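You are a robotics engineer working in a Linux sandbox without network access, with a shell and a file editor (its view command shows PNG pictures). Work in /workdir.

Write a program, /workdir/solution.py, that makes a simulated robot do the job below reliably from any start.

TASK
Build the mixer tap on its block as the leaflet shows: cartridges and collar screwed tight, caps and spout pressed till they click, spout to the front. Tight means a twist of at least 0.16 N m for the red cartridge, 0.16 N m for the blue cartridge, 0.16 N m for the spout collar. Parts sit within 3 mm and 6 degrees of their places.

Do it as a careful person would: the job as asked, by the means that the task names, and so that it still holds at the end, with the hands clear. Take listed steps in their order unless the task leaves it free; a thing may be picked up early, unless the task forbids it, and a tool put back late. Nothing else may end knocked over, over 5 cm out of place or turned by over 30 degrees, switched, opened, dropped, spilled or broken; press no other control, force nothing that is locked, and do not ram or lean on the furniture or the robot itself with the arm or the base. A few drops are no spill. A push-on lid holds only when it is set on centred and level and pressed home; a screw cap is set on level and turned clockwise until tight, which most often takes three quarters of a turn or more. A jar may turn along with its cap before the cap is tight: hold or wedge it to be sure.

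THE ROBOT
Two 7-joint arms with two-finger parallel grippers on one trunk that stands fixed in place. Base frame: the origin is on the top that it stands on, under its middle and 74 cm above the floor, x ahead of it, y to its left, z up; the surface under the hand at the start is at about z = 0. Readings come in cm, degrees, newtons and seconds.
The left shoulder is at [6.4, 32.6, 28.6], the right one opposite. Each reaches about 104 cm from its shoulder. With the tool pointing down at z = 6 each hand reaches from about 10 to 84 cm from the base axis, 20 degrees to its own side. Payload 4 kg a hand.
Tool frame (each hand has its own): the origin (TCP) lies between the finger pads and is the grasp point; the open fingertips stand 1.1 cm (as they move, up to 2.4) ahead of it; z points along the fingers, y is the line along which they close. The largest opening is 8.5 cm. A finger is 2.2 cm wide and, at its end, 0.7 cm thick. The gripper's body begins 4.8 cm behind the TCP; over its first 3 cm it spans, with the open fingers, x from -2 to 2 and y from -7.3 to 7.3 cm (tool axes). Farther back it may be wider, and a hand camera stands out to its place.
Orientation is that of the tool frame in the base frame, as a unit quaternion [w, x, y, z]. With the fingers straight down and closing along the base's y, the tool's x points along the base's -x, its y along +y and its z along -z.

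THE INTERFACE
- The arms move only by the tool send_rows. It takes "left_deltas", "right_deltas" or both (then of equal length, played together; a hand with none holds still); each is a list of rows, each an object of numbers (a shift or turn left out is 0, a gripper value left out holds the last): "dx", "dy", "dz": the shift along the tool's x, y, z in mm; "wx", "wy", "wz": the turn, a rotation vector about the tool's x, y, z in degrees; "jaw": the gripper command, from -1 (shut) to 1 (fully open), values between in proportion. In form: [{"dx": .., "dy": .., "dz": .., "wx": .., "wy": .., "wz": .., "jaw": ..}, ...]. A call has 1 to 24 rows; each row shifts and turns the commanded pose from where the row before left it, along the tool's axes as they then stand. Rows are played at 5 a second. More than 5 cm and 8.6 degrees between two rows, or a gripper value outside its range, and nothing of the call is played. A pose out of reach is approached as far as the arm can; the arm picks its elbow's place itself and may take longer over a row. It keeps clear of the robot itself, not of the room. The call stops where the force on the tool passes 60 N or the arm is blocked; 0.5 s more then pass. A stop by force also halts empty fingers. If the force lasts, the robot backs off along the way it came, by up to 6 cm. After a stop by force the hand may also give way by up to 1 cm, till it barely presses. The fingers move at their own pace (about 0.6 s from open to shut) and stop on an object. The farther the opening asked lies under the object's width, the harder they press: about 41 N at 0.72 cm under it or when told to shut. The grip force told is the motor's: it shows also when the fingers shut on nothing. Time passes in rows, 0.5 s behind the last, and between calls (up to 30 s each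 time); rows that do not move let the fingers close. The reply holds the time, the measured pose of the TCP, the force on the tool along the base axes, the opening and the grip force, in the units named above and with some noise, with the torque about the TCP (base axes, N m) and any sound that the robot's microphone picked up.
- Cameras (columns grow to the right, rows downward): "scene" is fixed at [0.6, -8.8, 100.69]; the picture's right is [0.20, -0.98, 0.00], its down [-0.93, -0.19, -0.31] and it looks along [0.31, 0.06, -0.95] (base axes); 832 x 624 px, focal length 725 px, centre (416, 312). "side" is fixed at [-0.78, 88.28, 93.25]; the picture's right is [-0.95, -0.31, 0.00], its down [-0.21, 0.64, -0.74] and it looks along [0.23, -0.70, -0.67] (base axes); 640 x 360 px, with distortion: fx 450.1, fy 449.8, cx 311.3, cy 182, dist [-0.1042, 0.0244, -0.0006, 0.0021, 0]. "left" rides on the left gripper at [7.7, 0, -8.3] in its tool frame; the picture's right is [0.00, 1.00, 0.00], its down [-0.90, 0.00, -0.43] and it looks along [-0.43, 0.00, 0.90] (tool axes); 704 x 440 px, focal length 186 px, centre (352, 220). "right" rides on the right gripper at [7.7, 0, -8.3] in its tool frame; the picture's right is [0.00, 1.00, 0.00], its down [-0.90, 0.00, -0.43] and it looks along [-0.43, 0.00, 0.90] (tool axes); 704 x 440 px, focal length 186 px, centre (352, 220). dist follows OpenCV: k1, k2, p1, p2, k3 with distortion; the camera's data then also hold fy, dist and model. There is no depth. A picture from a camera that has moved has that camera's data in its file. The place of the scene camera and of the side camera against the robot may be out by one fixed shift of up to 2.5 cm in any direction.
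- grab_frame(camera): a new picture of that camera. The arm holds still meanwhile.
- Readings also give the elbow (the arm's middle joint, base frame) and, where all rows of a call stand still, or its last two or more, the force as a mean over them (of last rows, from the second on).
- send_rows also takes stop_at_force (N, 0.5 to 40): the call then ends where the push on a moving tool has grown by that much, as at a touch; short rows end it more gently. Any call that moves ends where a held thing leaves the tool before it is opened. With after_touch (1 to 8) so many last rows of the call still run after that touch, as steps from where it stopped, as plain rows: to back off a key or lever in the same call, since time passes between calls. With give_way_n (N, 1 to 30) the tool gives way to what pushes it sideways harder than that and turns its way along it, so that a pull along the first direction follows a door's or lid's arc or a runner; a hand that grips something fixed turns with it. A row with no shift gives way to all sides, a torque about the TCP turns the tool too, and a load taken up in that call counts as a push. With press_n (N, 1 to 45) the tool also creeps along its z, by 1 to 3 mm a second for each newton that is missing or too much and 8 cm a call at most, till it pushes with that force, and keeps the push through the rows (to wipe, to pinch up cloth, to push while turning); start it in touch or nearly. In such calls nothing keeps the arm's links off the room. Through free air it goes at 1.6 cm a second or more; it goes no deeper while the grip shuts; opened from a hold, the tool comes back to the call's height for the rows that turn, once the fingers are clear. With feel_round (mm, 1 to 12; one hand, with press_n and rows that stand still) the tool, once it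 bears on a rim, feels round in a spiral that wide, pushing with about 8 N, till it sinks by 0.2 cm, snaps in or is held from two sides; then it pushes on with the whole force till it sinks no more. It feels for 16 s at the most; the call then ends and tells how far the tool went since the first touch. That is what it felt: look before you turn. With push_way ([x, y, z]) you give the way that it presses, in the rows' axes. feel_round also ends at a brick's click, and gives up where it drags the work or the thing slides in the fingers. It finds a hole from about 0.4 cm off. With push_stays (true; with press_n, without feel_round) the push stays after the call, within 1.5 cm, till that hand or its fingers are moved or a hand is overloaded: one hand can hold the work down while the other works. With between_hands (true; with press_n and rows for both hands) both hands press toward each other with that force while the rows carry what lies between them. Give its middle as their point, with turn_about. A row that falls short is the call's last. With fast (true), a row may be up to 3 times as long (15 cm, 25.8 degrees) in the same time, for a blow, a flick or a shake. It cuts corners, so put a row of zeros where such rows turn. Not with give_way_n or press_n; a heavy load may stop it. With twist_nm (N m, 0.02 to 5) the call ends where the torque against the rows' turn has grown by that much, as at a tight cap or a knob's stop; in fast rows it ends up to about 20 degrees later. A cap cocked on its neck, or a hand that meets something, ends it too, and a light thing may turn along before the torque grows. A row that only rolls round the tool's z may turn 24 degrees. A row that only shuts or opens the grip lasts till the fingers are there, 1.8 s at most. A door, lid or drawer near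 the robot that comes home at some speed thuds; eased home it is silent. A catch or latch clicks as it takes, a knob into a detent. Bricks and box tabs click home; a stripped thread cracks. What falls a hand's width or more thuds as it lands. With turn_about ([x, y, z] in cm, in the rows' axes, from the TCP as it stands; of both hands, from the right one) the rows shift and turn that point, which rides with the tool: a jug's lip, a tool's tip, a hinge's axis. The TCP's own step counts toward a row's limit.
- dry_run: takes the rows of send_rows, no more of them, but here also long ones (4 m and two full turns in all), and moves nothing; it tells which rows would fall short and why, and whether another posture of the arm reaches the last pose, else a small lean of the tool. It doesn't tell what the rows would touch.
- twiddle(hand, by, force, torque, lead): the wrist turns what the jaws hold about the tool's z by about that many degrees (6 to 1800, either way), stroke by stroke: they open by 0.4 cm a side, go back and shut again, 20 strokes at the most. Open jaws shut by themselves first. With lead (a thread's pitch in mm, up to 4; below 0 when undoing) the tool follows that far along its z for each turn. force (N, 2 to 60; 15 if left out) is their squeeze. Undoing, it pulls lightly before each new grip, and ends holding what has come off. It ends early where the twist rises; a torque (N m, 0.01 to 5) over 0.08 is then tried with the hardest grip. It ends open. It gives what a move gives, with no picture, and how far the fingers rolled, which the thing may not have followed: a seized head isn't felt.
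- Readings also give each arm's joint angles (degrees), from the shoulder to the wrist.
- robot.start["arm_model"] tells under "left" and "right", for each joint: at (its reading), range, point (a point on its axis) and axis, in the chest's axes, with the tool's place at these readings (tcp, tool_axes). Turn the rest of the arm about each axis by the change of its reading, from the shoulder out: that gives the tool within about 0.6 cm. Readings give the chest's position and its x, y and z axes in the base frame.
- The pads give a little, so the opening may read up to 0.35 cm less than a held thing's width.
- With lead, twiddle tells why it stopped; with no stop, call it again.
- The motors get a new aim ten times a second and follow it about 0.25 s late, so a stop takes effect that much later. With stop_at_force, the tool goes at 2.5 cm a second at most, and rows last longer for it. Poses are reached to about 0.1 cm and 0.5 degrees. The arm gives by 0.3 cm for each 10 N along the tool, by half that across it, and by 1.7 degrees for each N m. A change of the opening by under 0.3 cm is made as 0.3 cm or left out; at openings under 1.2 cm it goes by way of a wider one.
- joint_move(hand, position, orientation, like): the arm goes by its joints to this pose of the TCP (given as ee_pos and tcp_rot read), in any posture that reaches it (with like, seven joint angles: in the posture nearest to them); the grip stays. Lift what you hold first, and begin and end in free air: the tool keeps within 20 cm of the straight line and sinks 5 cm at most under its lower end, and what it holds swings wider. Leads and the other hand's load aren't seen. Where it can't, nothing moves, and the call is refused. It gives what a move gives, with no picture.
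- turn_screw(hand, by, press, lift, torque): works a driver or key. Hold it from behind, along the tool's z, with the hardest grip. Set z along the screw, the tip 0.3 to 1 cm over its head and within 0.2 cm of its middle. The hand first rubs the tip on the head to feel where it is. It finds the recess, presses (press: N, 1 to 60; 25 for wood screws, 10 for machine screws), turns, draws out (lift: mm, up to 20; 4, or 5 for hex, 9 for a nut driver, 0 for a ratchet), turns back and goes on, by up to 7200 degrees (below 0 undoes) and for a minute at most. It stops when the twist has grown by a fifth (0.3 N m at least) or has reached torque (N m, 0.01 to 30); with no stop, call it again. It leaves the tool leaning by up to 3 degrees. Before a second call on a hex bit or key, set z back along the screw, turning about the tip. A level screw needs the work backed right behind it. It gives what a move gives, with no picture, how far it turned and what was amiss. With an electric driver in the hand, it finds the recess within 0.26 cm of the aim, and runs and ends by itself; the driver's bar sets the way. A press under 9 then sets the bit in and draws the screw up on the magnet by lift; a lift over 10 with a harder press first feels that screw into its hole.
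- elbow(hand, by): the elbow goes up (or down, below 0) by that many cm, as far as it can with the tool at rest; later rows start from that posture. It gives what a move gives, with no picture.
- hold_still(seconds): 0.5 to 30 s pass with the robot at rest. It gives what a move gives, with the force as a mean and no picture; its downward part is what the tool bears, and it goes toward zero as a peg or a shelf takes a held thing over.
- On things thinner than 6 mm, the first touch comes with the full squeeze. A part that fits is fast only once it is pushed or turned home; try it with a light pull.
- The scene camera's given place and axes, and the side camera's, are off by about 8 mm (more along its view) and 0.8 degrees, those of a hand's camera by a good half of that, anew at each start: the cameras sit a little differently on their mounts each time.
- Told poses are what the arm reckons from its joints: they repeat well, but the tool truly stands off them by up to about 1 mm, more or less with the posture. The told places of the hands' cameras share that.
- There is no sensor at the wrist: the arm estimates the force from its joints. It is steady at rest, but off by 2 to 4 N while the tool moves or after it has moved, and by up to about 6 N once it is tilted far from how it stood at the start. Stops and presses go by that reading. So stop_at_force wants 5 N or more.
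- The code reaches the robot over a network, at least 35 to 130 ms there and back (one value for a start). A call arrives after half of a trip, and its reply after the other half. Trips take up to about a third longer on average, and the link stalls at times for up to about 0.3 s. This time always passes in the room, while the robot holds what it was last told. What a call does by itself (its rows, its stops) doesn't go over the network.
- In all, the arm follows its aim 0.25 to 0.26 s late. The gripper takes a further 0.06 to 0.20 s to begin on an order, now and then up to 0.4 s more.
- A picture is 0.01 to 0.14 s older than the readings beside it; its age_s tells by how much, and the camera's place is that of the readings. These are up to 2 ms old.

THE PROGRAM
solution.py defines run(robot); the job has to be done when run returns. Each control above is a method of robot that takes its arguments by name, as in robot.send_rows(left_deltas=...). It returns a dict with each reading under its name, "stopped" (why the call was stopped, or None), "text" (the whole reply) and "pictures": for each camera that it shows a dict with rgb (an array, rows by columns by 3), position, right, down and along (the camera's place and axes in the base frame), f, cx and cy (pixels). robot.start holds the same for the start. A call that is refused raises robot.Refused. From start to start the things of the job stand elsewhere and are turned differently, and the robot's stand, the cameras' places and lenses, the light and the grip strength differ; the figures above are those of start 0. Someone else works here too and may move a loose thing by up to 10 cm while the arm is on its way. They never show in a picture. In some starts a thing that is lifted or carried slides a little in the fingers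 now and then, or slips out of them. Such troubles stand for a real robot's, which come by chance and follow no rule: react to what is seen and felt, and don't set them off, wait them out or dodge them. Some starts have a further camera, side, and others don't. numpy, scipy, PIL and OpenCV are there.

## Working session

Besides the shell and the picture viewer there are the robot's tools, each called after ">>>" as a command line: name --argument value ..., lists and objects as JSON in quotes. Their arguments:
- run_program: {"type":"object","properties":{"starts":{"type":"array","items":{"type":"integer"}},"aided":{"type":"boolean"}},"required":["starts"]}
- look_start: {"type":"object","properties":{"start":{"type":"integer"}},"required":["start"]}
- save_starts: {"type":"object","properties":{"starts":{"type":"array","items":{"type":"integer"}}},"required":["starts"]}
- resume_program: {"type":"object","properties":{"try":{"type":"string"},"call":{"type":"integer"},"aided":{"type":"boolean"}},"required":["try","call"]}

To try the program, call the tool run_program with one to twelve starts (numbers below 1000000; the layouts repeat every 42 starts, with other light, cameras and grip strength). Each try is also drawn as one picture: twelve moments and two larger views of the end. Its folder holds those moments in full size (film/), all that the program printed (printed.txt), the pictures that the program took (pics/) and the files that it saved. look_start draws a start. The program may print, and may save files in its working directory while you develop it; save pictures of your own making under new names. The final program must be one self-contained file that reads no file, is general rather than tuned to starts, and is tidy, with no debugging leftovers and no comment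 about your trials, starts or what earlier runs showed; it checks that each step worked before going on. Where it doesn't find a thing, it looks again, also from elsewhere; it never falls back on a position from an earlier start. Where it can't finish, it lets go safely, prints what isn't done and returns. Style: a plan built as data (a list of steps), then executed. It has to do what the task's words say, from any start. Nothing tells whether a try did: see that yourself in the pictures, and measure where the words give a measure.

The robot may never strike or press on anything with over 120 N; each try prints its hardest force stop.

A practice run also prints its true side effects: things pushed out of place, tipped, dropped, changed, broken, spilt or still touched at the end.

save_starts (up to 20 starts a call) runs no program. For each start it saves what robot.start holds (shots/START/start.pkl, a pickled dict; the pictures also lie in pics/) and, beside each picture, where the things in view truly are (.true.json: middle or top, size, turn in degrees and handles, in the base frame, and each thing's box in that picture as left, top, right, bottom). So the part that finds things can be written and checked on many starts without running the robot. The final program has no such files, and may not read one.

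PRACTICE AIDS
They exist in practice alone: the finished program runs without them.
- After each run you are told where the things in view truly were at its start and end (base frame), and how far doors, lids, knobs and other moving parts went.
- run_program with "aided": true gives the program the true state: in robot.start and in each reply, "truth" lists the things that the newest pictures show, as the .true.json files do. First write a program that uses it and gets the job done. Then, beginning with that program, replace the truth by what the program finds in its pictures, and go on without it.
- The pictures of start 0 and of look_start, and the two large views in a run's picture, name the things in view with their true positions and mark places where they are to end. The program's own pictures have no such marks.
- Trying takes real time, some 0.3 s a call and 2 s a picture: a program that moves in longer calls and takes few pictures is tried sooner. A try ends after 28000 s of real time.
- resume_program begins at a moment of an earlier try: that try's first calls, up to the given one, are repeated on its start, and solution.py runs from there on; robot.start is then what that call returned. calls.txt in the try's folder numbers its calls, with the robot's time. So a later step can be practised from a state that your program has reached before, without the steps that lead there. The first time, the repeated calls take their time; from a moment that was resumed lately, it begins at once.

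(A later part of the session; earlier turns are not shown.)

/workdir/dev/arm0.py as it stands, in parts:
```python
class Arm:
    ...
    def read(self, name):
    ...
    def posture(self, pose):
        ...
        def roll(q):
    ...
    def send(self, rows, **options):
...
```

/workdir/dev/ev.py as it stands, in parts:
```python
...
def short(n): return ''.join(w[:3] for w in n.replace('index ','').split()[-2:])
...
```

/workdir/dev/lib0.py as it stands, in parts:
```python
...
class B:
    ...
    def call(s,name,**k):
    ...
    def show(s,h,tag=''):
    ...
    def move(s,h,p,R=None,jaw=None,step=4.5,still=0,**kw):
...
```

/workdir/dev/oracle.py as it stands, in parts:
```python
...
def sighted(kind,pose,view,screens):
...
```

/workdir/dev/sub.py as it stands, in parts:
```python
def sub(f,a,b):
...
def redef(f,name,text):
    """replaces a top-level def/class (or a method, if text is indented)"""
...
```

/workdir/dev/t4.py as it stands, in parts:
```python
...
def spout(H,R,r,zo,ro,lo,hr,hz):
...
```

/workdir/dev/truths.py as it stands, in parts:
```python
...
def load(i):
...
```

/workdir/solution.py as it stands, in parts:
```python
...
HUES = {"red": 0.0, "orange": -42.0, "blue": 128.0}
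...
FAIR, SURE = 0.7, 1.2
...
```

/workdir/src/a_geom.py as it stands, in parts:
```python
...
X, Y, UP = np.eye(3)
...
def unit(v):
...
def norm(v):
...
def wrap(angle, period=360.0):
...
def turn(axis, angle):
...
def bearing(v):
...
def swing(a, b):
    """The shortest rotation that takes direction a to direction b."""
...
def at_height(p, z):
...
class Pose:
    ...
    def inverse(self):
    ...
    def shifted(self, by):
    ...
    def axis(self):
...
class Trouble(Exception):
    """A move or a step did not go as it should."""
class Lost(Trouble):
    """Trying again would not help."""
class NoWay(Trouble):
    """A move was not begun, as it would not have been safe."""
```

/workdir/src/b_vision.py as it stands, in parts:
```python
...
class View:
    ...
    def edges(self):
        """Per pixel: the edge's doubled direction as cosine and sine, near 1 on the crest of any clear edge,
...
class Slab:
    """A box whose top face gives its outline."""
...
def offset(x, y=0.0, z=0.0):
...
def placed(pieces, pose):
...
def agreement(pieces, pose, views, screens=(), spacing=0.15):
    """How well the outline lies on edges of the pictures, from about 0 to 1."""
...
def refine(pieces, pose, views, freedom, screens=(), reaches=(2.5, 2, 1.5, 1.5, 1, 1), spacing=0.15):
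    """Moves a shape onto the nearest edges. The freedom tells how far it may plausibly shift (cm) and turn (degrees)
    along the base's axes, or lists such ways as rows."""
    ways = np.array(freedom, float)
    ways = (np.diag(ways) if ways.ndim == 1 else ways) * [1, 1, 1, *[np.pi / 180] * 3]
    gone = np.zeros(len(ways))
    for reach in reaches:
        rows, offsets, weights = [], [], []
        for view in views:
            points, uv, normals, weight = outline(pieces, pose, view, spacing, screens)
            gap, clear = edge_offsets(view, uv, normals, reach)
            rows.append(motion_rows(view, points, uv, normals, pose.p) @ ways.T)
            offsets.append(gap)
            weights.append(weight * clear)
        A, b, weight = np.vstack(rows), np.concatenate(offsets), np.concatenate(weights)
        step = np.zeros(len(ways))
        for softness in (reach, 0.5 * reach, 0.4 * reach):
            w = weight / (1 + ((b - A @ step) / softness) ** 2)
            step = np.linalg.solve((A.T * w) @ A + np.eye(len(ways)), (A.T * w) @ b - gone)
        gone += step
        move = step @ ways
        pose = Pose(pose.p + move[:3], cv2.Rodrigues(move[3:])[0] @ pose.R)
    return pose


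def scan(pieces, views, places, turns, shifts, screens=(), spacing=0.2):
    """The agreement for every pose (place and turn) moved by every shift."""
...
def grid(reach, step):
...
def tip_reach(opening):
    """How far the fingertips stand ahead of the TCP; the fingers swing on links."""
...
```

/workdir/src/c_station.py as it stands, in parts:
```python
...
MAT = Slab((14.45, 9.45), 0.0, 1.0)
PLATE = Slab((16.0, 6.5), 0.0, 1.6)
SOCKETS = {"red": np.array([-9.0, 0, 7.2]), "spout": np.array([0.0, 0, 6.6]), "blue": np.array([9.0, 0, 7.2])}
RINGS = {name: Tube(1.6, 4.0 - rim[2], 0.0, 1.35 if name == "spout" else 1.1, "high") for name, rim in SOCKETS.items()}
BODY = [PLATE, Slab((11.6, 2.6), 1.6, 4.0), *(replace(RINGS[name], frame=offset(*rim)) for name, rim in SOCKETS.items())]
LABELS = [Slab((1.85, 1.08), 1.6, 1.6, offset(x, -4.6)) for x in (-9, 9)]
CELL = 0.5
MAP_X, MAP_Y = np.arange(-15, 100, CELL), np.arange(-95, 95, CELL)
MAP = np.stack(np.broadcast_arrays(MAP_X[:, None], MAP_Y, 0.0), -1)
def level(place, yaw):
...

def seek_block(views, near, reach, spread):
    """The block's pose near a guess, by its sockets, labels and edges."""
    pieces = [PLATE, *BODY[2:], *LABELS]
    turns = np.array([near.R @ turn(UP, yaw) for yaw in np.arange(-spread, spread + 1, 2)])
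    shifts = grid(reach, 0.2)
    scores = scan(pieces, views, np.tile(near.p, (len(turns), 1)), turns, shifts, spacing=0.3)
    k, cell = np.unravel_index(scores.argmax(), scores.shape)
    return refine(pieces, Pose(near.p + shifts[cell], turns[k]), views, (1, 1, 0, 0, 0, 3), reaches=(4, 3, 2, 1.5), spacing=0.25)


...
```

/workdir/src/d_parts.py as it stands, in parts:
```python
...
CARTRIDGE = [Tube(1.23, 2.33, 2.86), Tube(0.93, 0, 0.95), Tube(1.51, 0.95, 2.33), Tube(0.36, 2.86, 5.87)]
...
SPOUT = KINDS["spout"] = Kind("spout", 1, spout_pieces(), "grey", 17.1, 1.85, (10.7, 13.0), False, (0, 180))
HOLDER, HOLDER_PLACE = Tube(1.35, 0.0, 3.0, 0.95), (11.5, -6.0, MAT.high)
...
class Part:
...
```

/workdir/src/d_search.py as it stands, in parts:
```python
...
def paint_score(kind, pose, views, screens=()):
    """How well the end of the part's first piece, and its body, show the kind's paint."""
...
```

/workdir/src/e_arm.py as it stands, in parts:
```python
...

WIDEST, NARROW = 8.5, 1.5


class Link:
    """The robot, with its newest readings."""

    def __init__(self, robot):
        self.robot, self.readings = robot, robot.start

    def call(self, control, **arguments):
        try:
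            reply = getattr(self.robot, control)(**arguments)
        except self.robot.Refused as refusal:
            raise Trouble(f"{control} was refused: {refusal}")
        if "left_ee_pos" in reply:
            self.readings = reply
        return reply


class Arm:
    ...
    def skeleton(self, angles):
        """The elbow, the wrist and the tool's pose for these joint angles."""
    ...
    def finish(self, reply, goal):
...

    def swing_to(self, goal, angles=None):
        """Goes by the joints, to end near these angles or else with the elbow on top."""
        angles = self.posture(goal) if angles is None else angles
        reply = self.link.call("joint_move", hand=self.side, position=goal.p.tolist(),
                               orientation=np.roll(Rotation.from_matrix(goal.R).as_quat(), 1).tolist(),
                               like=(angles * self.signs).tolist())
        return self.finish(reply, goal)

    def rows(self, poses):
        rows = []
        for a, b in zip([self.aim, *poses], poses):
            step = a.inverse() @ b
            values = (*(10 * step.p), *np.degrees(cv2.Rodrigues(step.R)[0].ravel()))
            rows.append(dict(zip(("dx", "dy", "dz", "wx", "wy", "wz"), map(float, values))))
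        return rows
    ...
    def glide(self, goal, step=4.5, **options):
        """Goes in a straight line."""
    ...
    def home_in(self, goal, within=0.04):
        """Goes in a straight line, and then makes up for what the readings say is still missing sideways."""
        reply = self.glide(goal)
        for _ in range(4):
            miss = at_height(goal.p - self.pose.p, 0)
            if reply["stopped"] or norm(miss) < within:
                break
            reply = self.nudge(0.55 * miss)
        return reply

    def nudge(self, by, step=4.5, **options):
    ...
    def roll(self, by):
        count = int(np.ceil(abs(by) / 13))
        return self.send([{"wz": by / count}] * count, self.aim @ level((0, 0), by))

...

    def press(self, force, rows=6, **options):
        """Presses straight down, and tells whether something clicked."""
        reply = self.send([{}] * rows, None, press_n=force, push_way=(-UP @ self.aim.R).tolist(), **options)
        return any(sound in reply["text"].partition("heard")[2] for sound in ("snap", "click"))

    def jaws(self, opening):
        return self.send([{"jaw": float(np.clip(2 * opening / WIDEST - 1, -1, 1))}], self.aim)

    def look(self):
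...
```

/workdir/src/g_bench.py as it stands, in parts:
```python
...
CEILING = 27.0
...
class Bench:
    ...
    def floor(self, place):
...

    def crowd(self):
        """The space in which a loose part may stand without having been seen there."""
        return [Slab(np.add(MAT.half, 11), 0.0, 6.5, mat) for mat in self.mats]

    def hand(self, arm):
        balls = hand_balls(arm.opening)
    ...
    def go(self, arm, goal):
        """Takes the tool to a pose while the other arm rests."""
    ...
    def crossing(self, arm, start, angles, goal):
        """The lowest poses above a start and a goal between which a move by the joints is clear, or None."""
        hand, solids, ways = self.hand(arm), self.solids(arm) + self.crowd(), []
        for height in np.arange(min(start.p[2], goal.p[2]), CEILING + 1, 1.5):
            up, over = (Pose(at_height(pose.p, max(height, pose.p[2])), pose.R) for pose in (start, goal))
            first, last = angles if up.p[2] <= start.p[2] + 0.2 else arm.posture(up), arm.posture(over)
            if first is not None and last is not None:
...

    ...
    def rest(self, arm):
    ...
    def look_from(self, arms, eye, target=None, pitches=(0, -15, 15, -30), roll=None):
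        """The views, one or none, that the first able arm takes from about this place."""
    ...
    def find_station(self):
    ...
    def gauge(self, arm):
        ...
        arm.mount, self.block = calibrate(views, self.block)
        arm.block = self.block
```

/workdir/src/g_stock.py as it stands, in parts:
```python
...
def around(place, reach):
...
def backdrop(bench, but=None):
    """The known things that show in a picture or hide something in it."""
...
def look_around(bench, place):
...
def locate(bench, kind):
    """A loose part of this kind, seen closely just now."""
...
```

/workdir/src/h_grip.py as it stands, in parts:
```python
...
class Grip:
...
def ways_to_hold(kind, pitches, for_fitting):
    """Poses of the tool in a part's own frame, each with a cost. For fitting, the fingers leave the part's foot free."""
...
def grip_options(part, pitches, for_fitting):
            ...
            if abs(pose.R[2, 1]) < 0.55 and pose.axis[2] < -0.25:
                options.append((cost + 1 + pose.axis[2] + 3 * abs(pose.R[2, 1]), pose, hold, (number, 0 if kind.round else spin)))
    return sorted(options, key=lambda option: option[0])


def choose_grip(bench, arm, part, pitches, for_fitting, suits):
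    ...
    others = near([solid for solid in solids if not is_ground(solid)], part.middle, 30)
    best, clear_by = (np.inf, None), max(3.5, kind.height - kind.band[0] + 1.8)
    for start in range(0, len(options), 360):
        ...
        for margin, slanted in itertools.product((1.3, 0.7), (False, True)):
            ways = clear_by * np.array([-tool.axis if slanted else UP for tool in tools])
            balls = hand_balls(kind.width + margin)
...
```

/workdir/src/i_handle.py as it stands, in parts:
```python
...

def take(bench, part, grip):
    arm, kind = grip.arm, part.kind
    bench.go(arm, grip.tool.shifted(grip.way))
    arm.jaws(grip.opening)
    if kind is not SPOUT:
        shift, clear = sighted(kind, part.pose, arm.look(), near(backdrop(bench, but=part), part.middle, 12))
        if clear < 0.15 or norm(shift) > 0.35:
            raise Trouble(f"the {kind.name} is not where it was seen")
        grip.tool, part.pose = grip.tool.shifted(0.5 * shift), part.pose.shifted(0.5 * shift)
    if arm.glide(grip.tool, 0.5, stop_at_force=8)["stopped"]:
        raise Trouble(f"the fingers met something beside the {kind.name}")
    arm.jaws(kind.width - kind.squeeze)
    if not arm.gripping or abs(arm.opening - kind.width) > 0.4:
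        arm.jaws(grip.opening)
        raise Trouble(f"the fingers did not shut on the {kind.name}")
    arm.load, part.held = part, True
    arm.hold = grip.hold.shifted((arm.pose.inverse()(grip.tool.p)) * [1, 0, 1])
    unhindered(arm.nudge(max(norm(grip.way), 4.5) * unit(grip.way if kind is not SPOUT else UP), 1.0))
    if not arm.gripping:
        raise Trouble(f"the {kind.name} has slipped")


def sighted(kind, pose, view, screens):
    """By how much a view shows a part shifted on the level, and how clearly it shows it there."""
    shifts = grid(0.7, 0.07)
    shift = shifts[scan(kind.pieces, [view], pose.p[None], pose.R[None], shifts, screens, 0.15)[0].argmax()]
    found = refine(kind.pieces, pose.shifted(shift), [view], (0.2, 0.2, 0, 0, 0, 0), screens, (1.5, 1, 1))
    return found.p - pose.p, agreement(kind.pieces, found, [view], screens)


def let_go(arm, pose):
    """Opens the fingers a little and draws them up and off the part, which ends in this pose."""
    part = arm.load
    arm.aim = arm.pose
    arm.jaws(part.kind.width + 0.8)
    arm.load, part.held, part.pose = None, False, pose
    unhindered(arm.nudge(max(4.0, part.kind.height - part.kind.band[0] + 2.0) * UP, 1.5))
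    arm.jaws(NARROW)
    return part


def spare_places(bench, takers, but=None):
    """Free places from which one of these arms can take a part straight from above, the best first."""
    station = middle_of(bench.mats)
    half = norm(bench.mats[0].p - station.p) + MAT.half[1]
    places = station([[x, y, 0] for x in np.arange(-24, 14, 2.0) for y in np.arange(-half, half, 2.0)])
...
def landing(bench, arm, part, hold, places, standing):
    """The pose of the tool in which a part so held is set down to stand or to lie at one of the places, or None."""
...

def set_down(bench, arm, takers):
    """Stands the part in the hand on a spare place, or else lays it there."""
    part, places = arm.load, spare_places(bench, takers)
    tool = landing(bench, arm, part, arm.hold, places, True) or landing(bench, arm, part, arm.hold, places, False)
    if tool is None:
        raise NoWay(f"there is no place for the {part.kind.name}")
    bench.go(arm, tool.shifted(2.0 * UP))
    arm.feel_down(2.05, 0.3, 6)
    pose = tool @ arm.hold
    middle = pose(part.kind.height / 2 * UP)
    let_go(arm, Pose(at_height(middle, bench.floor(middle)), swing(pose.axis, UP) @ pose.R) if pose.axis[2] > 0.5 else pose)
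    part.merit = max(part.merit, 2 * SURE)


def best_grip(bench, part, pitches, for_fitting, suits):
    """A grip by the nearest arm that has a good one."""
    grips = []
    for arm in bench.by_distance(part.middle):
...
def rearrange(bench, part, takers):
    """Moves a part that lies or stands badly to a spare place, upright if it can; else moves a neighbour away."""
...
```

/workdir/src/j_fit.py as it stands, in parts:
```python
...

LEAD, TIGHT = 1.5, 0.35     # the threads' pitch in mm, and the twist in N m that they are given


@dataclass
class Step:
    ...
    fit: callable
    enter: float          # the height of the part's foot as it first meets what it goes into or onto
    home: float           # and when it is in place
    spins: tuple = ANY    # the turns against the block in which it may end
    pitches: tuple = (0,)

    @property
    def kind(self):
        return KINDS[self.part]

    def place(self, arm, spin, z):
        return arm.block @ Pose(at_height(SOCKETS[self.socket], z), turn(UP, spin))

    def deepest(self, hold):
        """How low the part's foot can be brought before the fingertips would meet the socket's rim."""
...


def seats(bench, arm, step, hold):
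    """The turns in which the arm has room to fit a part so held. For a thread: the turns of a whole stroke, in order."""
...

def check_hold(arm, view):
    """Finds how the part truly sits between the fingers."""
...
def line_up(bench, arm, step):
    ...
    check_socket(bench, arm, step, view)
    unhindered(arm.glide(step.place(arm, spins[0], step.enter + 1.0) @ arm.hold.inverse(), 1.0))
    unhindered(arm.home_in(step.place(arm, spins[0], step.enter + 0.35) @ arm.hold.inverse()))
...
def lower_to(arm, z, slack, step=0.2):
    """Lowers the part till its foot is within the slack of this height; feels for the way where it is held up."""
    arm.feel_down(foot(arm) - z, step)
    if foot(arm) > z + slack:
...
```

View /workdir/dev/out/a.jpg

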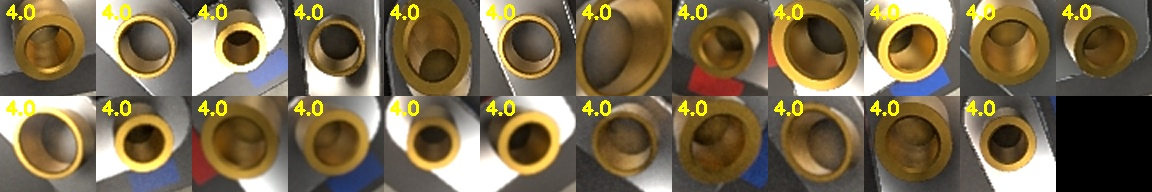

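```bash
cd /workdir && python3 - <<'E'
exec(open('/workdir/dev/sub.py').read())
# ---- arm
sub('e_arm','''    """The robot, with its newest readings."""''','''    """The robot, with its newest readings and the number of clicks that it has heard."""''')
sub('e_arm','self.robot, self.readings = robot, robot.start','self.robot, self.readings, self.clicks = robot, robot.start, 0')
sub('e_arm','''            self.readings = reply
''','''            self.readings = reply
        self.clicks += any(sound in reply["text"].partition("heard")[2] for sound in ("snap", "click"))
''')
sub('e_arm','WIDEST, NARROW = 8.5, 1.5\n','''WIDEST, NARROW = 8.5, 1.5
GIVE = 0.045                # cm by which the arm gives for each newton


def unhindered(reply):
    if reply["stopped"]:
        raise Trouble(f"a move was stopped: {reply['stopped']}")
''')
redef('g_bench','unhindered','')
redef('e_arm','finish','''    def finish(self, reply, goal=None):
        self.aim = self.pose if reply["stopped"] or goal is None or norm(goal.p - self.pose.p) > 0.4 else goal
        if self.load and "left the tool" in (reply["stopped"] or ""):
            raise Trouble(f"the {self.load.kind.name} has slipped")
        return reply
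''')
redef('e_arm','swing_to','''    def swing_to(self, goal, angles=None):
        """Goes by the joints, to end near these angles or else with the elbow on top. A wide swing is made in parts,
        as the robot would cut it short."""
        angles = self.posture(goal) if angles is None else angles
        midway = (self.angles + angles) / 2
        between = self.skeleton(midway)[2]
        if norm(between.p - (self.pose.p + goal.p) / 2) > 11:
            unhindered(self.swing_to(between, midway))
            return self.swing_to(goal, angles)
        reply = self.link.call("joint_move", hand=self.side, position=goal.p.tolist(),
                               orientation=np.roll(Rotation.from_matrix(goal.R).as_quat(), 1).tolist(),
                               like=(angles * self.signs).tolist())
        return self.finish(reply, goal)
''')
redef('e_arm','feel_down','''    def rise(self, by):
        """Goes straight up. Fingers that come off a thing they have pressed on may stop the first move."""
        goal = Pose(at_height(self.aim.p, self.pose.p[2] + by), self.aim.R)
        if self.glide(goal, 1.5)["stopped"]:
            unhindered(self.glide(goal, 1.5))

    def feel(self, goal, step=0.2):
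        """Goes gently in a straight line, and tells whether it met something. A touch counts once it repeats."""
        touched = np.full(3, np.inf)
        while self.glide(goal, step, stop_at_force=7)["stopped"]:
            if norm(self.pose.p - goal.p) > norm(touched - goal.p) - 0.12:
                return True
            touched, step = self.pose.p, min(step, 0.2)
        return False

    def feel_down(self, by, step=0.2):
        return self.feel(Pose(at_height(self.aim.p, self.pose.p[2] - by), self.aim.R), step)
''')
redef('e_arm','press','''    def press(self, force, rows=6, **options):
        reply = self.send([{}] * rows, None, press_n=force, push_way=(-UP @ self.aim.R).tolist(), **options)
        if not reply["stopped"]:
            self.aim = self.aim.shifted(-GIVE * max(self.read("contact_force")[2], 0) * UP)
''')
redef('e_arm','jaws','''    def jaws(self, opening):
        self.link.call("send_rows", **{f"{self.side}_deltas": [{"jaw": float(np.clip(2 * opening / WIDEST - 1, -1, 1))}]})
''')
# ---- bench
redef('g_bench','crowd','''    def crowd(self):
        """The space in which a loose part may stand without having been seen there, and some leeway beside the spout."""
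        beside = [Slab((8.0, 2.8), 0.0, SPOUT.height, part.pose @ offset(5.2)) for part in self.parts if part.kind is SPOUT and not part.held]
        return [Slab(np.add(MAT.half, 11), 0.0, 6.5, mat) for mat in self.mats] + beside
''')
sub('g_bench','for height in np.arange(min(start.p[2], goal.p[2]), CEILING + 1, 1.5):','for height in [*np.arange(min(start.p[2], goal.p[2]), CEILING, 1.5), CEILING]:')
sub('g_bench','''        arm.block = self.block
''','''        arm.block = self.block

    def follow_block(self, arm):
        """Finds the block again after it has been moved, and with it the parts that are fitted to it."""
        views = [view for along in (-6, 6) for view in self.look_from([arm], self.block([along, 0, 29]))]
        block = seek_block(views, self.block, 11, 40)
        if agreement(MARKS, block, views) < 0.25:
            raise Lost("the block is not to be seen")
        for part in self.parts:
            if part.fitted:
                part.pose = block @ self.block.inverse() @ part.pose
        self.block = block
        for each in self.working:
            each.block = block
''')
sub('c_station','CELL = 0.5\n','MARKS = [PLATE, *BODY[2:], *LABELS]\nCELL = 0.5\n')
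redef('c_station','seek_block','''def seek_block(views, near, reach, spread):
    """The block's pose near a guess, by its sockets, labels and edges."""
    for shifts, yaws in ((grid(reach, 0.2), np.arange(-spread, spread + 1, 2)), (grid(1, 0.1), (-2, -1, 0, 1, 2))):
        turns = np.array([near.R @ turn(UP, yaw) for yaw in yaws])
        scores = scan(MARKS, views, np.tile(near.p, (len(turns), 1)), turns, shifts, spacing=0.3)
        k, cell = np.unravel_index(scores.argmax(), scores.shape)
        near = Pose(near.p + shifts[cell], turns[k])
    return refine(MARKS, near, views, (1, 1, 0, 0, 0, 3), reaches=(4, 3, 2, 1.5), spacing=0.25)
''')
sub('b_vision','''    gone = np.zeros(len(ways))
    for reach in reaches:''','''    gone = np.zeros(len(ways))
    for reach in reaches if views else ():''')
# ---- grips
sub('h_grip','''                options.append((cost + 1 + pose.axis[2] + 3 * abs(pose.R[2, 1]), pose, hold, (number, 0 if kind.round else spin)))''',
'''                blind = kind is SPOUT and spin != 0
                options.append((cost + blind + 1 + pose.axis[2] + 3 * abs(pose.R[2, 1]), pose, hold, (number, 0 if kind.round else spin)))''')
sub('h_grip','best, clear_by = (np.inf, None), max(3.5, kind.height - kind.band[0] + 1.8)','best = (np.inf, None)')
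sub('h_grip','ways = clear_by * ','ways = kind.headroom * ')
sub('d_parts','''    @property
    def lean(self):''','''    @property
    def headroom(self):
        """How far the fingers rise from their hold to be clear of it."""
        return max(3.5, self.height - self.band[0] + 1.8)

    @property
    def lean(self):''')
# ---- handling
redef('i_handle','take','''def take(bench, part, grip):
    arm, kind = grip.arm, part.kind
    bench.go(arm, grip.tool.shifted(grip.way))
    arm.jaws(grip.opening)
    shift, clear = sighted(kind, part.pose, arm.look(), near(backdrop(bench, but=part), part.middle, 12))
    if clear < 0.12 or norm(shift) > 0.4:
        raise Trouble(f"the {kind.name} is not where it was seen")
    grip.tool, part.pose = grip.tool.shifted(0.5 * shift), part.pose.shifted(0.5 * shift)
    if arm.feel(grip.tool, 0.35) and norm(arm.pose.p - grip.tool.p) > 0.15:
        raise Trouble(f"the fingers met something beside the {kind.name}")
    arm.jaws(kind.width - kind.squeeze)
    if not arm.gripping or abs(arm.opening - kind.width) > 0.4:
        arm.jaws(grip.opening)
        raise Trouble(f"the fingers did not shut on the {kind.name}")
    arm.load, part.held = part, True
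    arm.hold = grip.hold.shifted(arm.pose.inverse()(grip.tool.p) * [1, 0, 1])
    unhindered(arm.nudge(max(kind.headroom, 4.5) * unit(grip.way), 1.0))
    if not arm.gripping:
        raise Trouble(f"the {kind.name} has slipped")
''')
redef('i_handle','sighted','''def sighted(kind, pose, view, screens):
    """By how much a view shows a part shifted on the level, and how clearly it shows it there."""
    shifts = grid(0.9, 0.07)
    scores = scan(kind.pieces, [view], pose.p[None], pose.R[None], shifts, screens, 0.15)[0]
    shift = shifts[(scores * np.where(norm(shifts) < 0.25, 1.4, 1)).argmax()]
    found = refine(kind.pieces, pose.shifted(shift), [view], (0.2, 0.2, 0, 0, 0, 0), screens, (1.5, 1, 1))
    return found.p - pose.p, agreement(kind.pieces, found, [view], screens)


def foot(arm):
    return (arm.pose @ arm.hold).p[2]


def lower_to(arm, z, slack):
    """Lowers the part till its foot is within the slack of this height; feels for the way where it is held up."""
    arm.feel_down(foot(arm) - z, 0.25)
    for width in (3, 6):
        if foot(arm) > z + slack:
            arm.press(8, 2, feel_round=width)
            arm.feel_down(foot(arm) - z)
    if foot(arm) > z + slack:
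        raise Trouble(f"the {arm.load.kind.name} does not go into its place")
''')
redef('i_handle','let_go','''def let_go(arm, pose, fitted=False):
    """Opens the fingers a little and draws them up and off the part, which ends in this pose."""
    part = arm.load
    arm.jaws(max(part.kind.width + 0.8, arm.opening))
    arm.load, part.held, part.pose, part.fitted = None, False, pose, fitted
    arm.rise(part.kind.headroom + 0.3)
    arm.jaws(NARROW)
''')
redef('i_handle','set_down','''def set_down(bench, arm, takers):
    """Stands the part in the hand on a spare place, or else lays it there. The spout goes back into its holder."""
    part, places = arm.load, spare_places(bench, takers)
    if part.kind is SPOUT:
        bench.go(arm, part.pose.shifted((HOLDER.high + 2.5) * UP) @ arm.hold.inverse())
        lower_to(arm, part.pose.p[2], 1.5)
        return let_go(arm, part.pose)
    tool = landing(bench, arm, part, arm.hold, places, True) or landing(bench, arm, part, arm.hold, places, False)
    if tool is None:
        raise NoWay(f"there is no place for the {part.kind.name}")
    bench.go(arm, tool.shifted((part.kind.headroom - 1) * UP))
    arm.feel(tool.shifted(-0.05 * UP), 0.3)
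    pose = tool @ arm.hold
    middle = pose(part.kind.height / 2 * UP)
    part.merit = max(part.merit, 2 * SURE)
    let_go(arm, Pose(at_height(middle, bench.floor(middle)), swing(pose.axis, UP) @ pose.R) if pose.axis[2] > 0.5 else pose)
''')
redef('i_handle','fetch','''def straight_hold(kind):
    _, tool = min(ways_to_hold(kind, (0,), True), key=lambda way: way[0])
    return (level((0, 0), kind.spins[0]) @ tool).inverse()


def fetch(bench, step):
    """Returns the arm that has taken the step's part so that it can fit it."""
    takers = [arm for arm in bench.working if seats(bench, arm, step, straight_hold(step.kind))] or bench.working
    for _ in range(6):
        part = locate(bench, step.kind)
        grip = part.tilt < 3 and best_grip(bench, part, step.pitches, True, lambda arm, hold: seats(bench, arm, step, hold))
        if grip:
            take(bench, part, grip)
            return grip.arm
        rearrange(bench, part, takers)
    raise Trouble(f"the {step.part} can't be taken as it has to be")


def retake(bench, arm, step):
    """Takes a part up again that has fallen onto its socket."""
    hold = straight_hold(step.kind)
    for spin in seats(bench, arm, step, hold)[:1]:
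        part = Part(step.kind, step.place(arm, spin, step.rests))
        try:
            take(bench, part, Grip(arm, part.pose @ hold.inverse(), hold, step.kind.width + 1.3, step.kind.headroom * UP, 0))
        finally:
            bench.parts += [part] if part.held else []
    return arm if arm.load else None
''')
E
cat > src/j_fit.py.new <<'E'
def check_hold(arm, view):
    """Finds how the part truly sits between the fingers."""
    kind, pose, (x, y, _) = arm.load.kind, view.tool @ arm.hold, view.tool.R.T
    places, shifts = pose.p - np.outer(np.arange(0, min(kind.height, 3.5), 0.25), UP), np.outer(np.arange(-1.2, 1.21, 0.04), x)
    scores = scan(kind.pieces, [view], places, np.tile(pose.R, (len(places), 1, 1)), shifts, spacing=0.15)
    scores[0, norm(shifts) < 0.25] *= 1.5
    slid, cell = np.unravel_index(scores.argmax(), scores.shape)
    found = refine(kind.pieces, Pose(places[slid] + shifts[cell], pose.R), [view], [[*0.15 * x, 0, 0, 0], [*0.03 * y, 0, 0, 0], [0, 0, 0, *y]])
    if slid or norm(found.p - pose.p) > 0.3 or agreement(kind.pieces, found, [view]) < 0.13:
        raise Trouble(f"the {kind.name} has slid in the fingers")
    arm.hold = Pose(view.tool.inverse()(found.p), arm.hold.R)


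def check_socket(bench, arm, step, view):
    """Follows the block, which may have crept under the work on it or been moved."""
    fitted = [piece for part in bench.parts if part.fitted for piece in part.pieces]
    screens = placed(arm.load.kind.pieces, view.tool @ arm.hold) + placed(BODY[1:2], arm.block) + fitted
    block = refine(MARKS, arm.block, [view], (0.2, 0.2, 0, 0, 0, 0.3), screens)
    if agreement(MARKS, block, [view], screens) < 0.25 or norm(block.p - arm.block.p) > 0.35:
        bench.follow_block(arm)
        return False
    rim = offset(*arm.block(SOCKETS[step.socket]))
    if not near(fitted, rim.p + 0.5 * UP, 0.1):
        found = refine([RINGS[step.socket]], rim, [view], (0.2, 0.2, 0, 0, 0, 0), screens, spacing=0.1)
        arm.block = arm.block.shifted(found.p - rim.p)
    return True


def line_up(bench, arm, step):
    """Brings the part to just over its place, and returns the turns that suit it."""
    for _ in range(3):
        spins = seats(bench, arm, step, arm.hold)
        if not spins:
            break
        bench.go(arm, step.place(arm, spins[0], step.enter + 3) @ arm.hold.inverse())
        view = arm.look()
        check_hold(arm, view)
        if check_socket(bench, arm, step, view):
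            unhindered(arm.home_in(step.place(arm, spins[0], step.enter + 0.5) @ arm.hold.inverse()))
            return spins
    raise Trouble(f"the {step.part} can't be brought over its place")


def leave(arm, step, spin):
    let_go(arm, step.place(arm, spin, step.home), fitted=True)


def press_top(arm, step, forces, enough=None):
    """Presses on the fitted part with the fingertips, harder each time till that is enough; tells whether the part is down."""
    def excess():
        return arm.pose.p[2] - tip_reach(TIPS) - step.top

    arm.jaws(TIPS)
    over = at_height(arm.block(SOCKETS[step.socket]), step.top + tip_reach(TIPS) + step.rests - step.home + 1)
    unhindered(arm.glide(Pose(over, swing(arm.aim.axis, -UP) @ arm.aim.R), 1.0))
    arm.feel_down(excess() + 0.4, 0.25)
    for force in forces if excess() > -0.3 else ():
        arm.press(force)
        if enough() if enough else excess() < 0.08:
            break
    down = -0.3 < excess() < 0.2
    arm.rise(4)
    return down


def lies_in_bore(bench, arm, step):
    """Whether the step's part shows at its depth in the socket."""
    rim = arm.block(SOCKETS[step.socket])
    views = [view for side in (-2.4, 2.4) for view in bench.look_from([arm], rim + side * arm.block.R[:, 1] + 11 * UP, rim, (0, -15, -30))]
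    ring = refine([RINGS[step.socket]], offset(*rim), views, (0.2, 0.2, 0.1, 0, 0, 0), spacing=0.1)
    screens = placed([RINGS[step.socket]], ring)
    pose = refine(step.kind.pieces, ring.shifted((step.home - rim[2]) * UP), views, (0.1, 0.1, 0.05, 0, 0, 0), screens, (2, 1.5, 1))
    coloured = step.kind.paint in HUES
    return paint_score(step.kind, pose, views, screens) > 0 if coloured else agreement(step.kind.pieces, pose, views, screens) > 0.2


def drop_in(bench, arm, step):
    spin = line_up(bench, arm, step)[0]
    part, low = arm.load, step.deepest(arm.hold)
    lower_to(arm, low, 0.15)
    arm.home_in(step.place(arm, spin, low) @ arm.hold.inverse())
    leave(arm, step, spin)
    if not lies_in_bore(bench, arm, step):
        bench.parts.remove(part)
        look_around(bench, part.pose.p)
        raise Trouble(f"the {step.part} does not show in the socket")


def press_on(bench, arm, step):
    spin = line_up(bench, arm, step)[0]
    lower_to(arm, step.rests - 0.05, 0.35)
    leave(arm, step, spin)
    if not press_top(arm, step, FORCES):
        raise Lost(f"the {step.part} does not go home")


def click_on(bench, arm, step):
    def clicked():
        return arm.link.clicks > clicks

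    spin, clicks = line_up(bench, arm, step)[0], arm.link.clicks
    lower_to(arm, step.home, step.rests - step.home + 0.3)
    for force in FORCES if step.kind is SPOUT else FORCES[:3]:
        if not clicked():
            arm.press(force)
    leave(arm, step, spin)
    if not clicked() and step.kind is not SPOUT:
        press_top(arm, step, FORCES[1:], clicked)
    if not clicked():
        raise Lost(f"the {step.part} has not clicked")


def screw_on(bench, arm, step):
    """Turns the part down stroke by stroke, till a fresh grip too finds it tight."""
    spins = line_up(bench, arm, step)
    lower_to(arm, step.home, step.rests - step.home + 0.2)
    start, stroke, tight = arm.aim, 10 * (len(spins) - 1), 0
    for _ in range(2200 // stroke):
        reply = arm.finish(arm.link.call("twiddle", hand=arm.side, by=stroke, torque=TIGHT, lead=LEAD))
        tight = tight + 1 if "torque asked" in reply["text"] else 0
        arm.roll(-(bearing(start.R[:, 0]) - bearing(arm.aim.R[:, 0]) + 90) % 360 + 90)
        arm.glide(Pose(at_height(start.p, arm.aim.p[2]), start.R))
        if tight == 2:
            break
    leave(arm, step, 0)
    if tight < 2 or not press_top(arm, step, FORCES[:1]):
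        raise Lost(f"the {step.part} does not screw down")
E
python3 - <<'E'
exec(open('/workdir/dev/sub.py').read())
s=open('/workdir/src/j_fit.py').read(); open('/workdir/src/j_fit.py','w').write(s[:s.index('def check_hold')]+open('/workdir/src/j_fit.py.new').read())
sub('j_fit','''that they are given
''','''that they are given
FORCES = (8, 18, 28, 37, 45, 45)
TIPS = 1.2                  # the opening at which the fingertips press
''')
sub('j_fit','''    enter: float          # the height of the part's foot as it first meets what it goes into or onto
    home: float           # and when it is in place
''','''    enter: float          # the height of the part's foot as it first meets what it goes into or onto,
    rests: float          # when it has gone as far as it goes by itself,
    home: float           # and when it is in place
''')
sub('j_fit','''    def place(self, arm, spin, z):''','''    @property
    def top(self):
        """The height of the fitted part's upper face, on which the fingertips can bear."""
        return self.home + (2.72 if self.kind.pieces is CARTRIDGE else self.kind.height)

    def place(self, arm, spin, z):''')
sub('j_fit',"arm.roll(-(bearing(start.R[:, 0]) - bearing(arm.aim.R[:, 0]) + 90) % 360 + 90)","arm.roll(wrap(bearing(arm.aim.R[:, 0]) - bearing(start.R[:, 0]) + 90) - 90)")
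sub('e_arm','count = int(np.ceil(abs(by) / 13))','count = 1 + int(abs(by) / 13)')
sub('e_arm','''        reply = self.glide(goal)
        for _ in range(4):''','''        reply = self.glide(goal, 0.7)
        for _ in range(4):''')
E
rm src/j_fit.py.new
cat > src/k_plan.py <<'E'


# ----------------------------------------------------------------------------------------------
# The plan
# ----------------------------------------------------------------------------------------------

SQUARE, FRONT, LEANING = (0, 90, 180, 270), (-90,), (0, 10, -10, 20, -20)
PLAN = [
    Step("inlet filter", "red", drop_in, 7.2, 4.0, 4.0, pitches=LEANING),
    Step("inlet filter", "blue", drop_in, 7.2, 4.0, 4.0, pitches=LEANING),
    Step("valve seal", "red", drop_in, 7.2, 5.2, 5.2, pitches=LEANING),
    Step("valve seal", "blue", drop_in, 7.2, 5.2, 5.2, pitches=LEANING),
    Step("red cartridge", "red", screw_on, 7.2, 6.75, 6.35),
    Step("blue cartridge", "blue", screw_on, 7.2, 6.75, 6.35),
    Step("chrome shroud", "red", press_on, 12.2, 4.0, 4.0),
    Step("chrome shroud", "blue", press_on, 12.2, 4.0, 4.0),
    Step("cross handle", "red", press_on, 12.2, 9.6, 9.6, SQUARE),
    Step("cross handle", "blue", press_on, 12.2, 9.6, 9.6, SQUARE),
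    Step("red index cap", "red", click_on, 12.2, 11.6, 11.4),
    Step("blue index cap", "blue", click_on, 12.2, 11.6, 11.4),
    Step("spout seal", "spout", drop_in, 6.6, 4.0, 4.0, pitches=LEANING),
    Step("spout bush", "spout", press_on, 6.6, 6.25, 5.0),
    Step("spout collar", "spout", screw_on, 6.6, 5.85, 5.4),
    Step("spout", "spout", click_on, 7.3, 5.15, 4.0, FRONT),
]


def free_hands(bench):
    """After a mishap: sets down what is still held, and looks for what has fallen. Returns the arm and the place
    of a fall after which the part does not show."""
    for arm in bench.working:
        part, place = arm.load, arm.pose.p
        if part and arm.gripping:
            arm.rise(max(13.5 - foot(arm), 1) if part.kind is not SPOUT else max(9 - foot(arm), 1))
            set_down(bench, arm, bench.working)
        elif part or arm.opening > NARROW + 0.3:
            arm.load = None
            if part:
                bench.parts.remove(part)
                arm.jaws(part.kind.width + 0.8)
            arm.rise(np.clip(CEILING - place[2], 1, 9))
            arm.jaws(NARROW)
            if part:
                others = sum(each.kind is part.kind for each in bench.loose)
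                look_around(bench, place)
                if sum(each.kind is part.kind for each in bench.loose) <= others:
                    return arm, place
    return None, None


def attempt(bench, step):
    """A part that has fallen over its socket may have landed on it."""
    arm, place = free_hands(bench)
    landed = arm and around(place, 4)(bench.block(SOCKETS[step.socket]))
    if landed and step.fit is drop_in and lies_in_bore(bench, arm, step):
        bench.parts.append(Part(step.kind, step.place(arm, 0, step.home), fitted=True))
    else:
        step.fit(bench, landed and step.fit is not drop_in and retake(bench, arm, step) or fetch(bench, step), step)


def persist(what, action, *arguments):
    for tries_left in reversed(range(6)):
        try:
            return action(*arguments)
        except Trouble as trouble:
            if isinstance(trouble, Lost) or not tries_left:
                raise
            print(f"{what}: {trouble}; trying again")


def run(robot):
    bench, to_do = Bench(robot), list(PLAN)
    try:
        bench.find_station()
        persist("getting ready", bench.make_ready)
        for arm in bench.working:
            persist("viewing the block", bench.gauge, arm)
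        persist("viewing the mats", survey, bench)
        while to_do:
            persist(to_do[0], attempt, bench, to_do[0])
            to_do.pop(0)
        print("The tap is built.")
    except Trouble as trouble:
        print(f"Stopped: {trouble}. Not done:", "; ".join(map(str, to_do)))
        with suppress(Trouble):
            free_hands(bench)
    for arm in bench.working:
        with suppress(Trouble):
            bench.rest(arm)
E
python3 - <<'E'
exec(open('/workdir/dev/sub.py').read())
sub('j_fit','''    @property
    def kind(self):''','''    def __str__(self):
        return f"{self.part} ({self.socket} socket)"

    @property
    def kind(self):''')
E
grep -n "start45\|start35" -r runs/012_start{35,45}/log.txt | head -2; for r in 012_start35 012_start45 011_start3; do echo $r; head -12 runs/$r/log.txt | cut -c1-330; done
```

```text
012_start35
1 pic start 001_scene.png
2 pic start 002_left.png
3 pic start 003_right.png
4 l joint  t 3.8 [20.35, 24.2, 22.91] F [0.2, 1.4, 1.2] Tz 0.29 o 8.52 0 q [ -94  -26  -70  128  -28   84 -138] 
5 l joint  t 5.6 [9.67, 17.87, 23.63] F [0.1, -0.2, 0.3] Tz 0.0 o 8.52 0 q [ -93  -35  -62  140  -28  100 -130] 
6 REFUSED joint_move was refused: it found no way there; nothing moved
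012_start45
1 pic start 001_scene.png
2 pic start 002_left.png
3 pic start 003_right.png
4 l joint  t 4.6 [23.17, -11.08, 30.34] F [0.4, 0.1, 0.8] Tz 0.17 o 8.52 0 q [ 51  42 -19  55  -6 106 157] 
5 l joint  t 6.2 [3.03, -15.64, 36.85] F [1.7, -0.9, 0.9] Tz -0.02 o 8.52 0 q [ 65  36 -32  55  -7 101 152] 
6 l joint  t 8.2 [-3.15, -6.39, 41.67] F [2.6, -0.7, 0.5] Tz 0.19 o 8.52 0 q [ 68  28 -38  61  -7 108 155] 
7 l joint  t 10.0 [1.38, -7.87, 39.36] F [-0.6, 0.1, -0.8] Tz 0.14 o 8.52 0 q [ 58  20 -47  73   4  93 143] 
8 l joint  t 12.1 [5.26, -9.15, 41.25] F [2.6, 0.1, -0.4] Tz -0.04 o 8.52 0 q [ 49   9 -53  83  13  78 156] 
9 l joint  t 13.5 [5.81, -7.63, 40.58] F [1.4, 0.8, -0.8] Tz 0.03 o 8.52 0 q [ 48   7 -53  86  12  78 154] stopped (left hand): the arm was blocked (upper arm on something outside) the left upper arm leant on something, up to 38 N
011_start3
1 pic start 001_scene.png
2 pic start 002_left.png
3 pic start 003_right.png
4 l joint  t 4.1 [8.04, 3.36, 22.87] F [-0.3, 1.2, -0.8] Tz -0.03 o 8.52 0 q [ 64  20 -12 103 -10  78 151] 
5 l joint  t 6.0 [5.9, 11.59, 33.17] F [-0.7, 0.0, -0.9] Tz -0.26 o 8.52 0 q [ 66   3 -13 104  -8  95 137] 
6 l joint  t 7.9 [8.03, 19.86, 26.64] F [0.5, -0.2, -1.1] Tz -0.02 o 8.52 0 q [ 69   2 -19 120   3  86 148] 
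7 r joint  t 13.1 [34.28, -65.09, 23.09] F [0.8, 0.5, 0.4] Tz 0.04 o 8.52 0 q [-37  19  14  99  -2  61 -56] 
8 r joint  t 16.7 [24.35, -59.15, 24.04] F [1.9, -1.4, -0.5] Tz 0.0 o 8.52 0 q [-52   6   4 113   0  60   1] 
9 pic scene 011_scene.png
10 r send_  t 17.6 [24.36, -59.16, 24.02] F [2.0, -1.4, -0.4] Tz -0.01 o 8.52 0 
11 r joint  t 24.4 [31.7, -36.37, 24.04] F [-0.3, -2.1, 0.2] Tz -0.01 o 8.52 0 q [-34   2  -4 122 -21  65 120] 
12 r send_  t 25.5 [31.67, -36.34, 16.54] F [-0.8, -0.3, 1.6] Tz 0.02 o 8.52 0 
```

```bash
cd /workdir && ls && ls src dev && wc -l src/*.py && cat dev/mk.sh dev/keep.sh dev/s.sh dev/f.sh dev/off.sh dev/sub.py
```

```text
data
dev
pics
runs
shots
solution.py
src
start0
dev:
aid.py
arm0.py
base.py
c.py
e1.py
e10.py
e11.py
e12.py
e13.py
e14.py
e2.py
e3.py
e4.py
e5.py
e6.py
e7.py
e8.py
e9.py
ev.py
exp.py
f.sh
f1.py
fake.py
g1.py
g2.py
g3.py
geo.py
k0.py
k1.py
keep.sh
lf.py
lg.sh
lib0.py
lm.sh
logger.py
mats.pkl
mk.sh
mounts.pkl
mounts2.pkl
off.sh
offline.py
oracle.py
ortho.py
out
p1.py
par.sh
s.sh
s1.py
sheet.py
spy.py
st.py
state.py
sub.py
t1.py
t2.py
t3.py
t4.py
t5.py
t6.py
t7.py
t8.py
t8.sh
t9.py
truths.py
v.py
w.py
wall0.py
walls.pkl
x.py

src:
a_geom.py
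b_vision.py
c_station.py
d_parts.py
d_search.py
e_arm.py
f_room.py
g_bench.py
g_stock.py
h_grip.py
i_handle.py
j_fit.py
k_plan.py
  102 src/a_geom.py
  338 src/b_vision.py
  159 src/c_station.py
  100 src/d_parts.py
  161 src/d_search.py
  175 src/e_arm.py
   58 src/f_room.py
  200 src/g_bench.py
  192 src/g_stock.py
   91 src/h_grip.py
  164 src/i_handle.py
  189 src/j_fit.py
   89 src/k_plan.py
 2018 total
cd /workdir; cat src/*.py dev/logger.py "$@" > solution.py; python3 -c "import ast;ast.parse(open('solution.py').read())"
cd /workdir; for r in "$@"; do mkdir -p data/$r; cp -l runs/$r/pics/*t.png runs/$r/pics/*scene.png data/$r/ 2>/dev/null; done; du -sh data
# summary of a run's log: lines without a call number, plus stops and sounds
cd /workdir; for r in "$@"; do echo "== $r"; grep -v "^[0-9]* pic" runs/$r/log.txt | grep "^[^0-9]\|heard\|REFUSED" | cut -c1-${W:-260}; done
# f.sh run from to from2 n
sed -n "/$2/,/$3/p" /workdir/runs/$1/log.txt | sed -n "/$4/,\$p" | grep -v " pic " | sed 's/ (right hand)//;s/ (left hand)//;s/the force on the tool changed.*got/TOUCH/;s/send_ //;s/, .push_way.: \[[^]]*\]//;s/stopped in row//;s/ Tz [-0-9.]*//;s/ t [0-9.]*//;s/stop_at_force/saf/;s/ q \[.*\]//;s/(the readings.*stop)//' | cut -c1-${W:-170} | head -$5; echo
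cd /workdir; (python3 dev/offline.py $1 > /tmp/a.txt 2>&1 & python3 dev/offline.py $2 > /tmp/b.txt 2>&1; wait; cat /tmp/a.txt /tmp/b.txt | grep -v "~^\|^^\|\^\^" | cut -c1-500 | tail -45)
def sub(f,a,b):
    f='/workdir/src/'+f+'.py' if '/' not in f else f
    s=open(f).read(); assert s.count(a)==1,(f,s.count(a),a[:80]); open(f,'w').write(s.replace(a,b))
def redef(f,name,text):
    """replaces a top-level def/class (or a method, if text is indented)"""
    import re
    f='/workdir/src/'+f+'.py'; s=open(f).read(); ind=re.match(r' *',text).group() if text else ''
    m=re.search(rf'^{ind}(def|class) {name}\b.*?\n(?=\n*(?:{"|".join(" "*k+chr(92)+"S" for k in range(0,len(ind)+1,4))}|\Z))',s,re.S|re.M); assert m,name
    s=s[:m.start()]+(text.rstrip('\n')+'\n' if text else '')+(s[m.end():] if text else s[m.end():].lstrip('\n')); open(f,'w').write(s)
```

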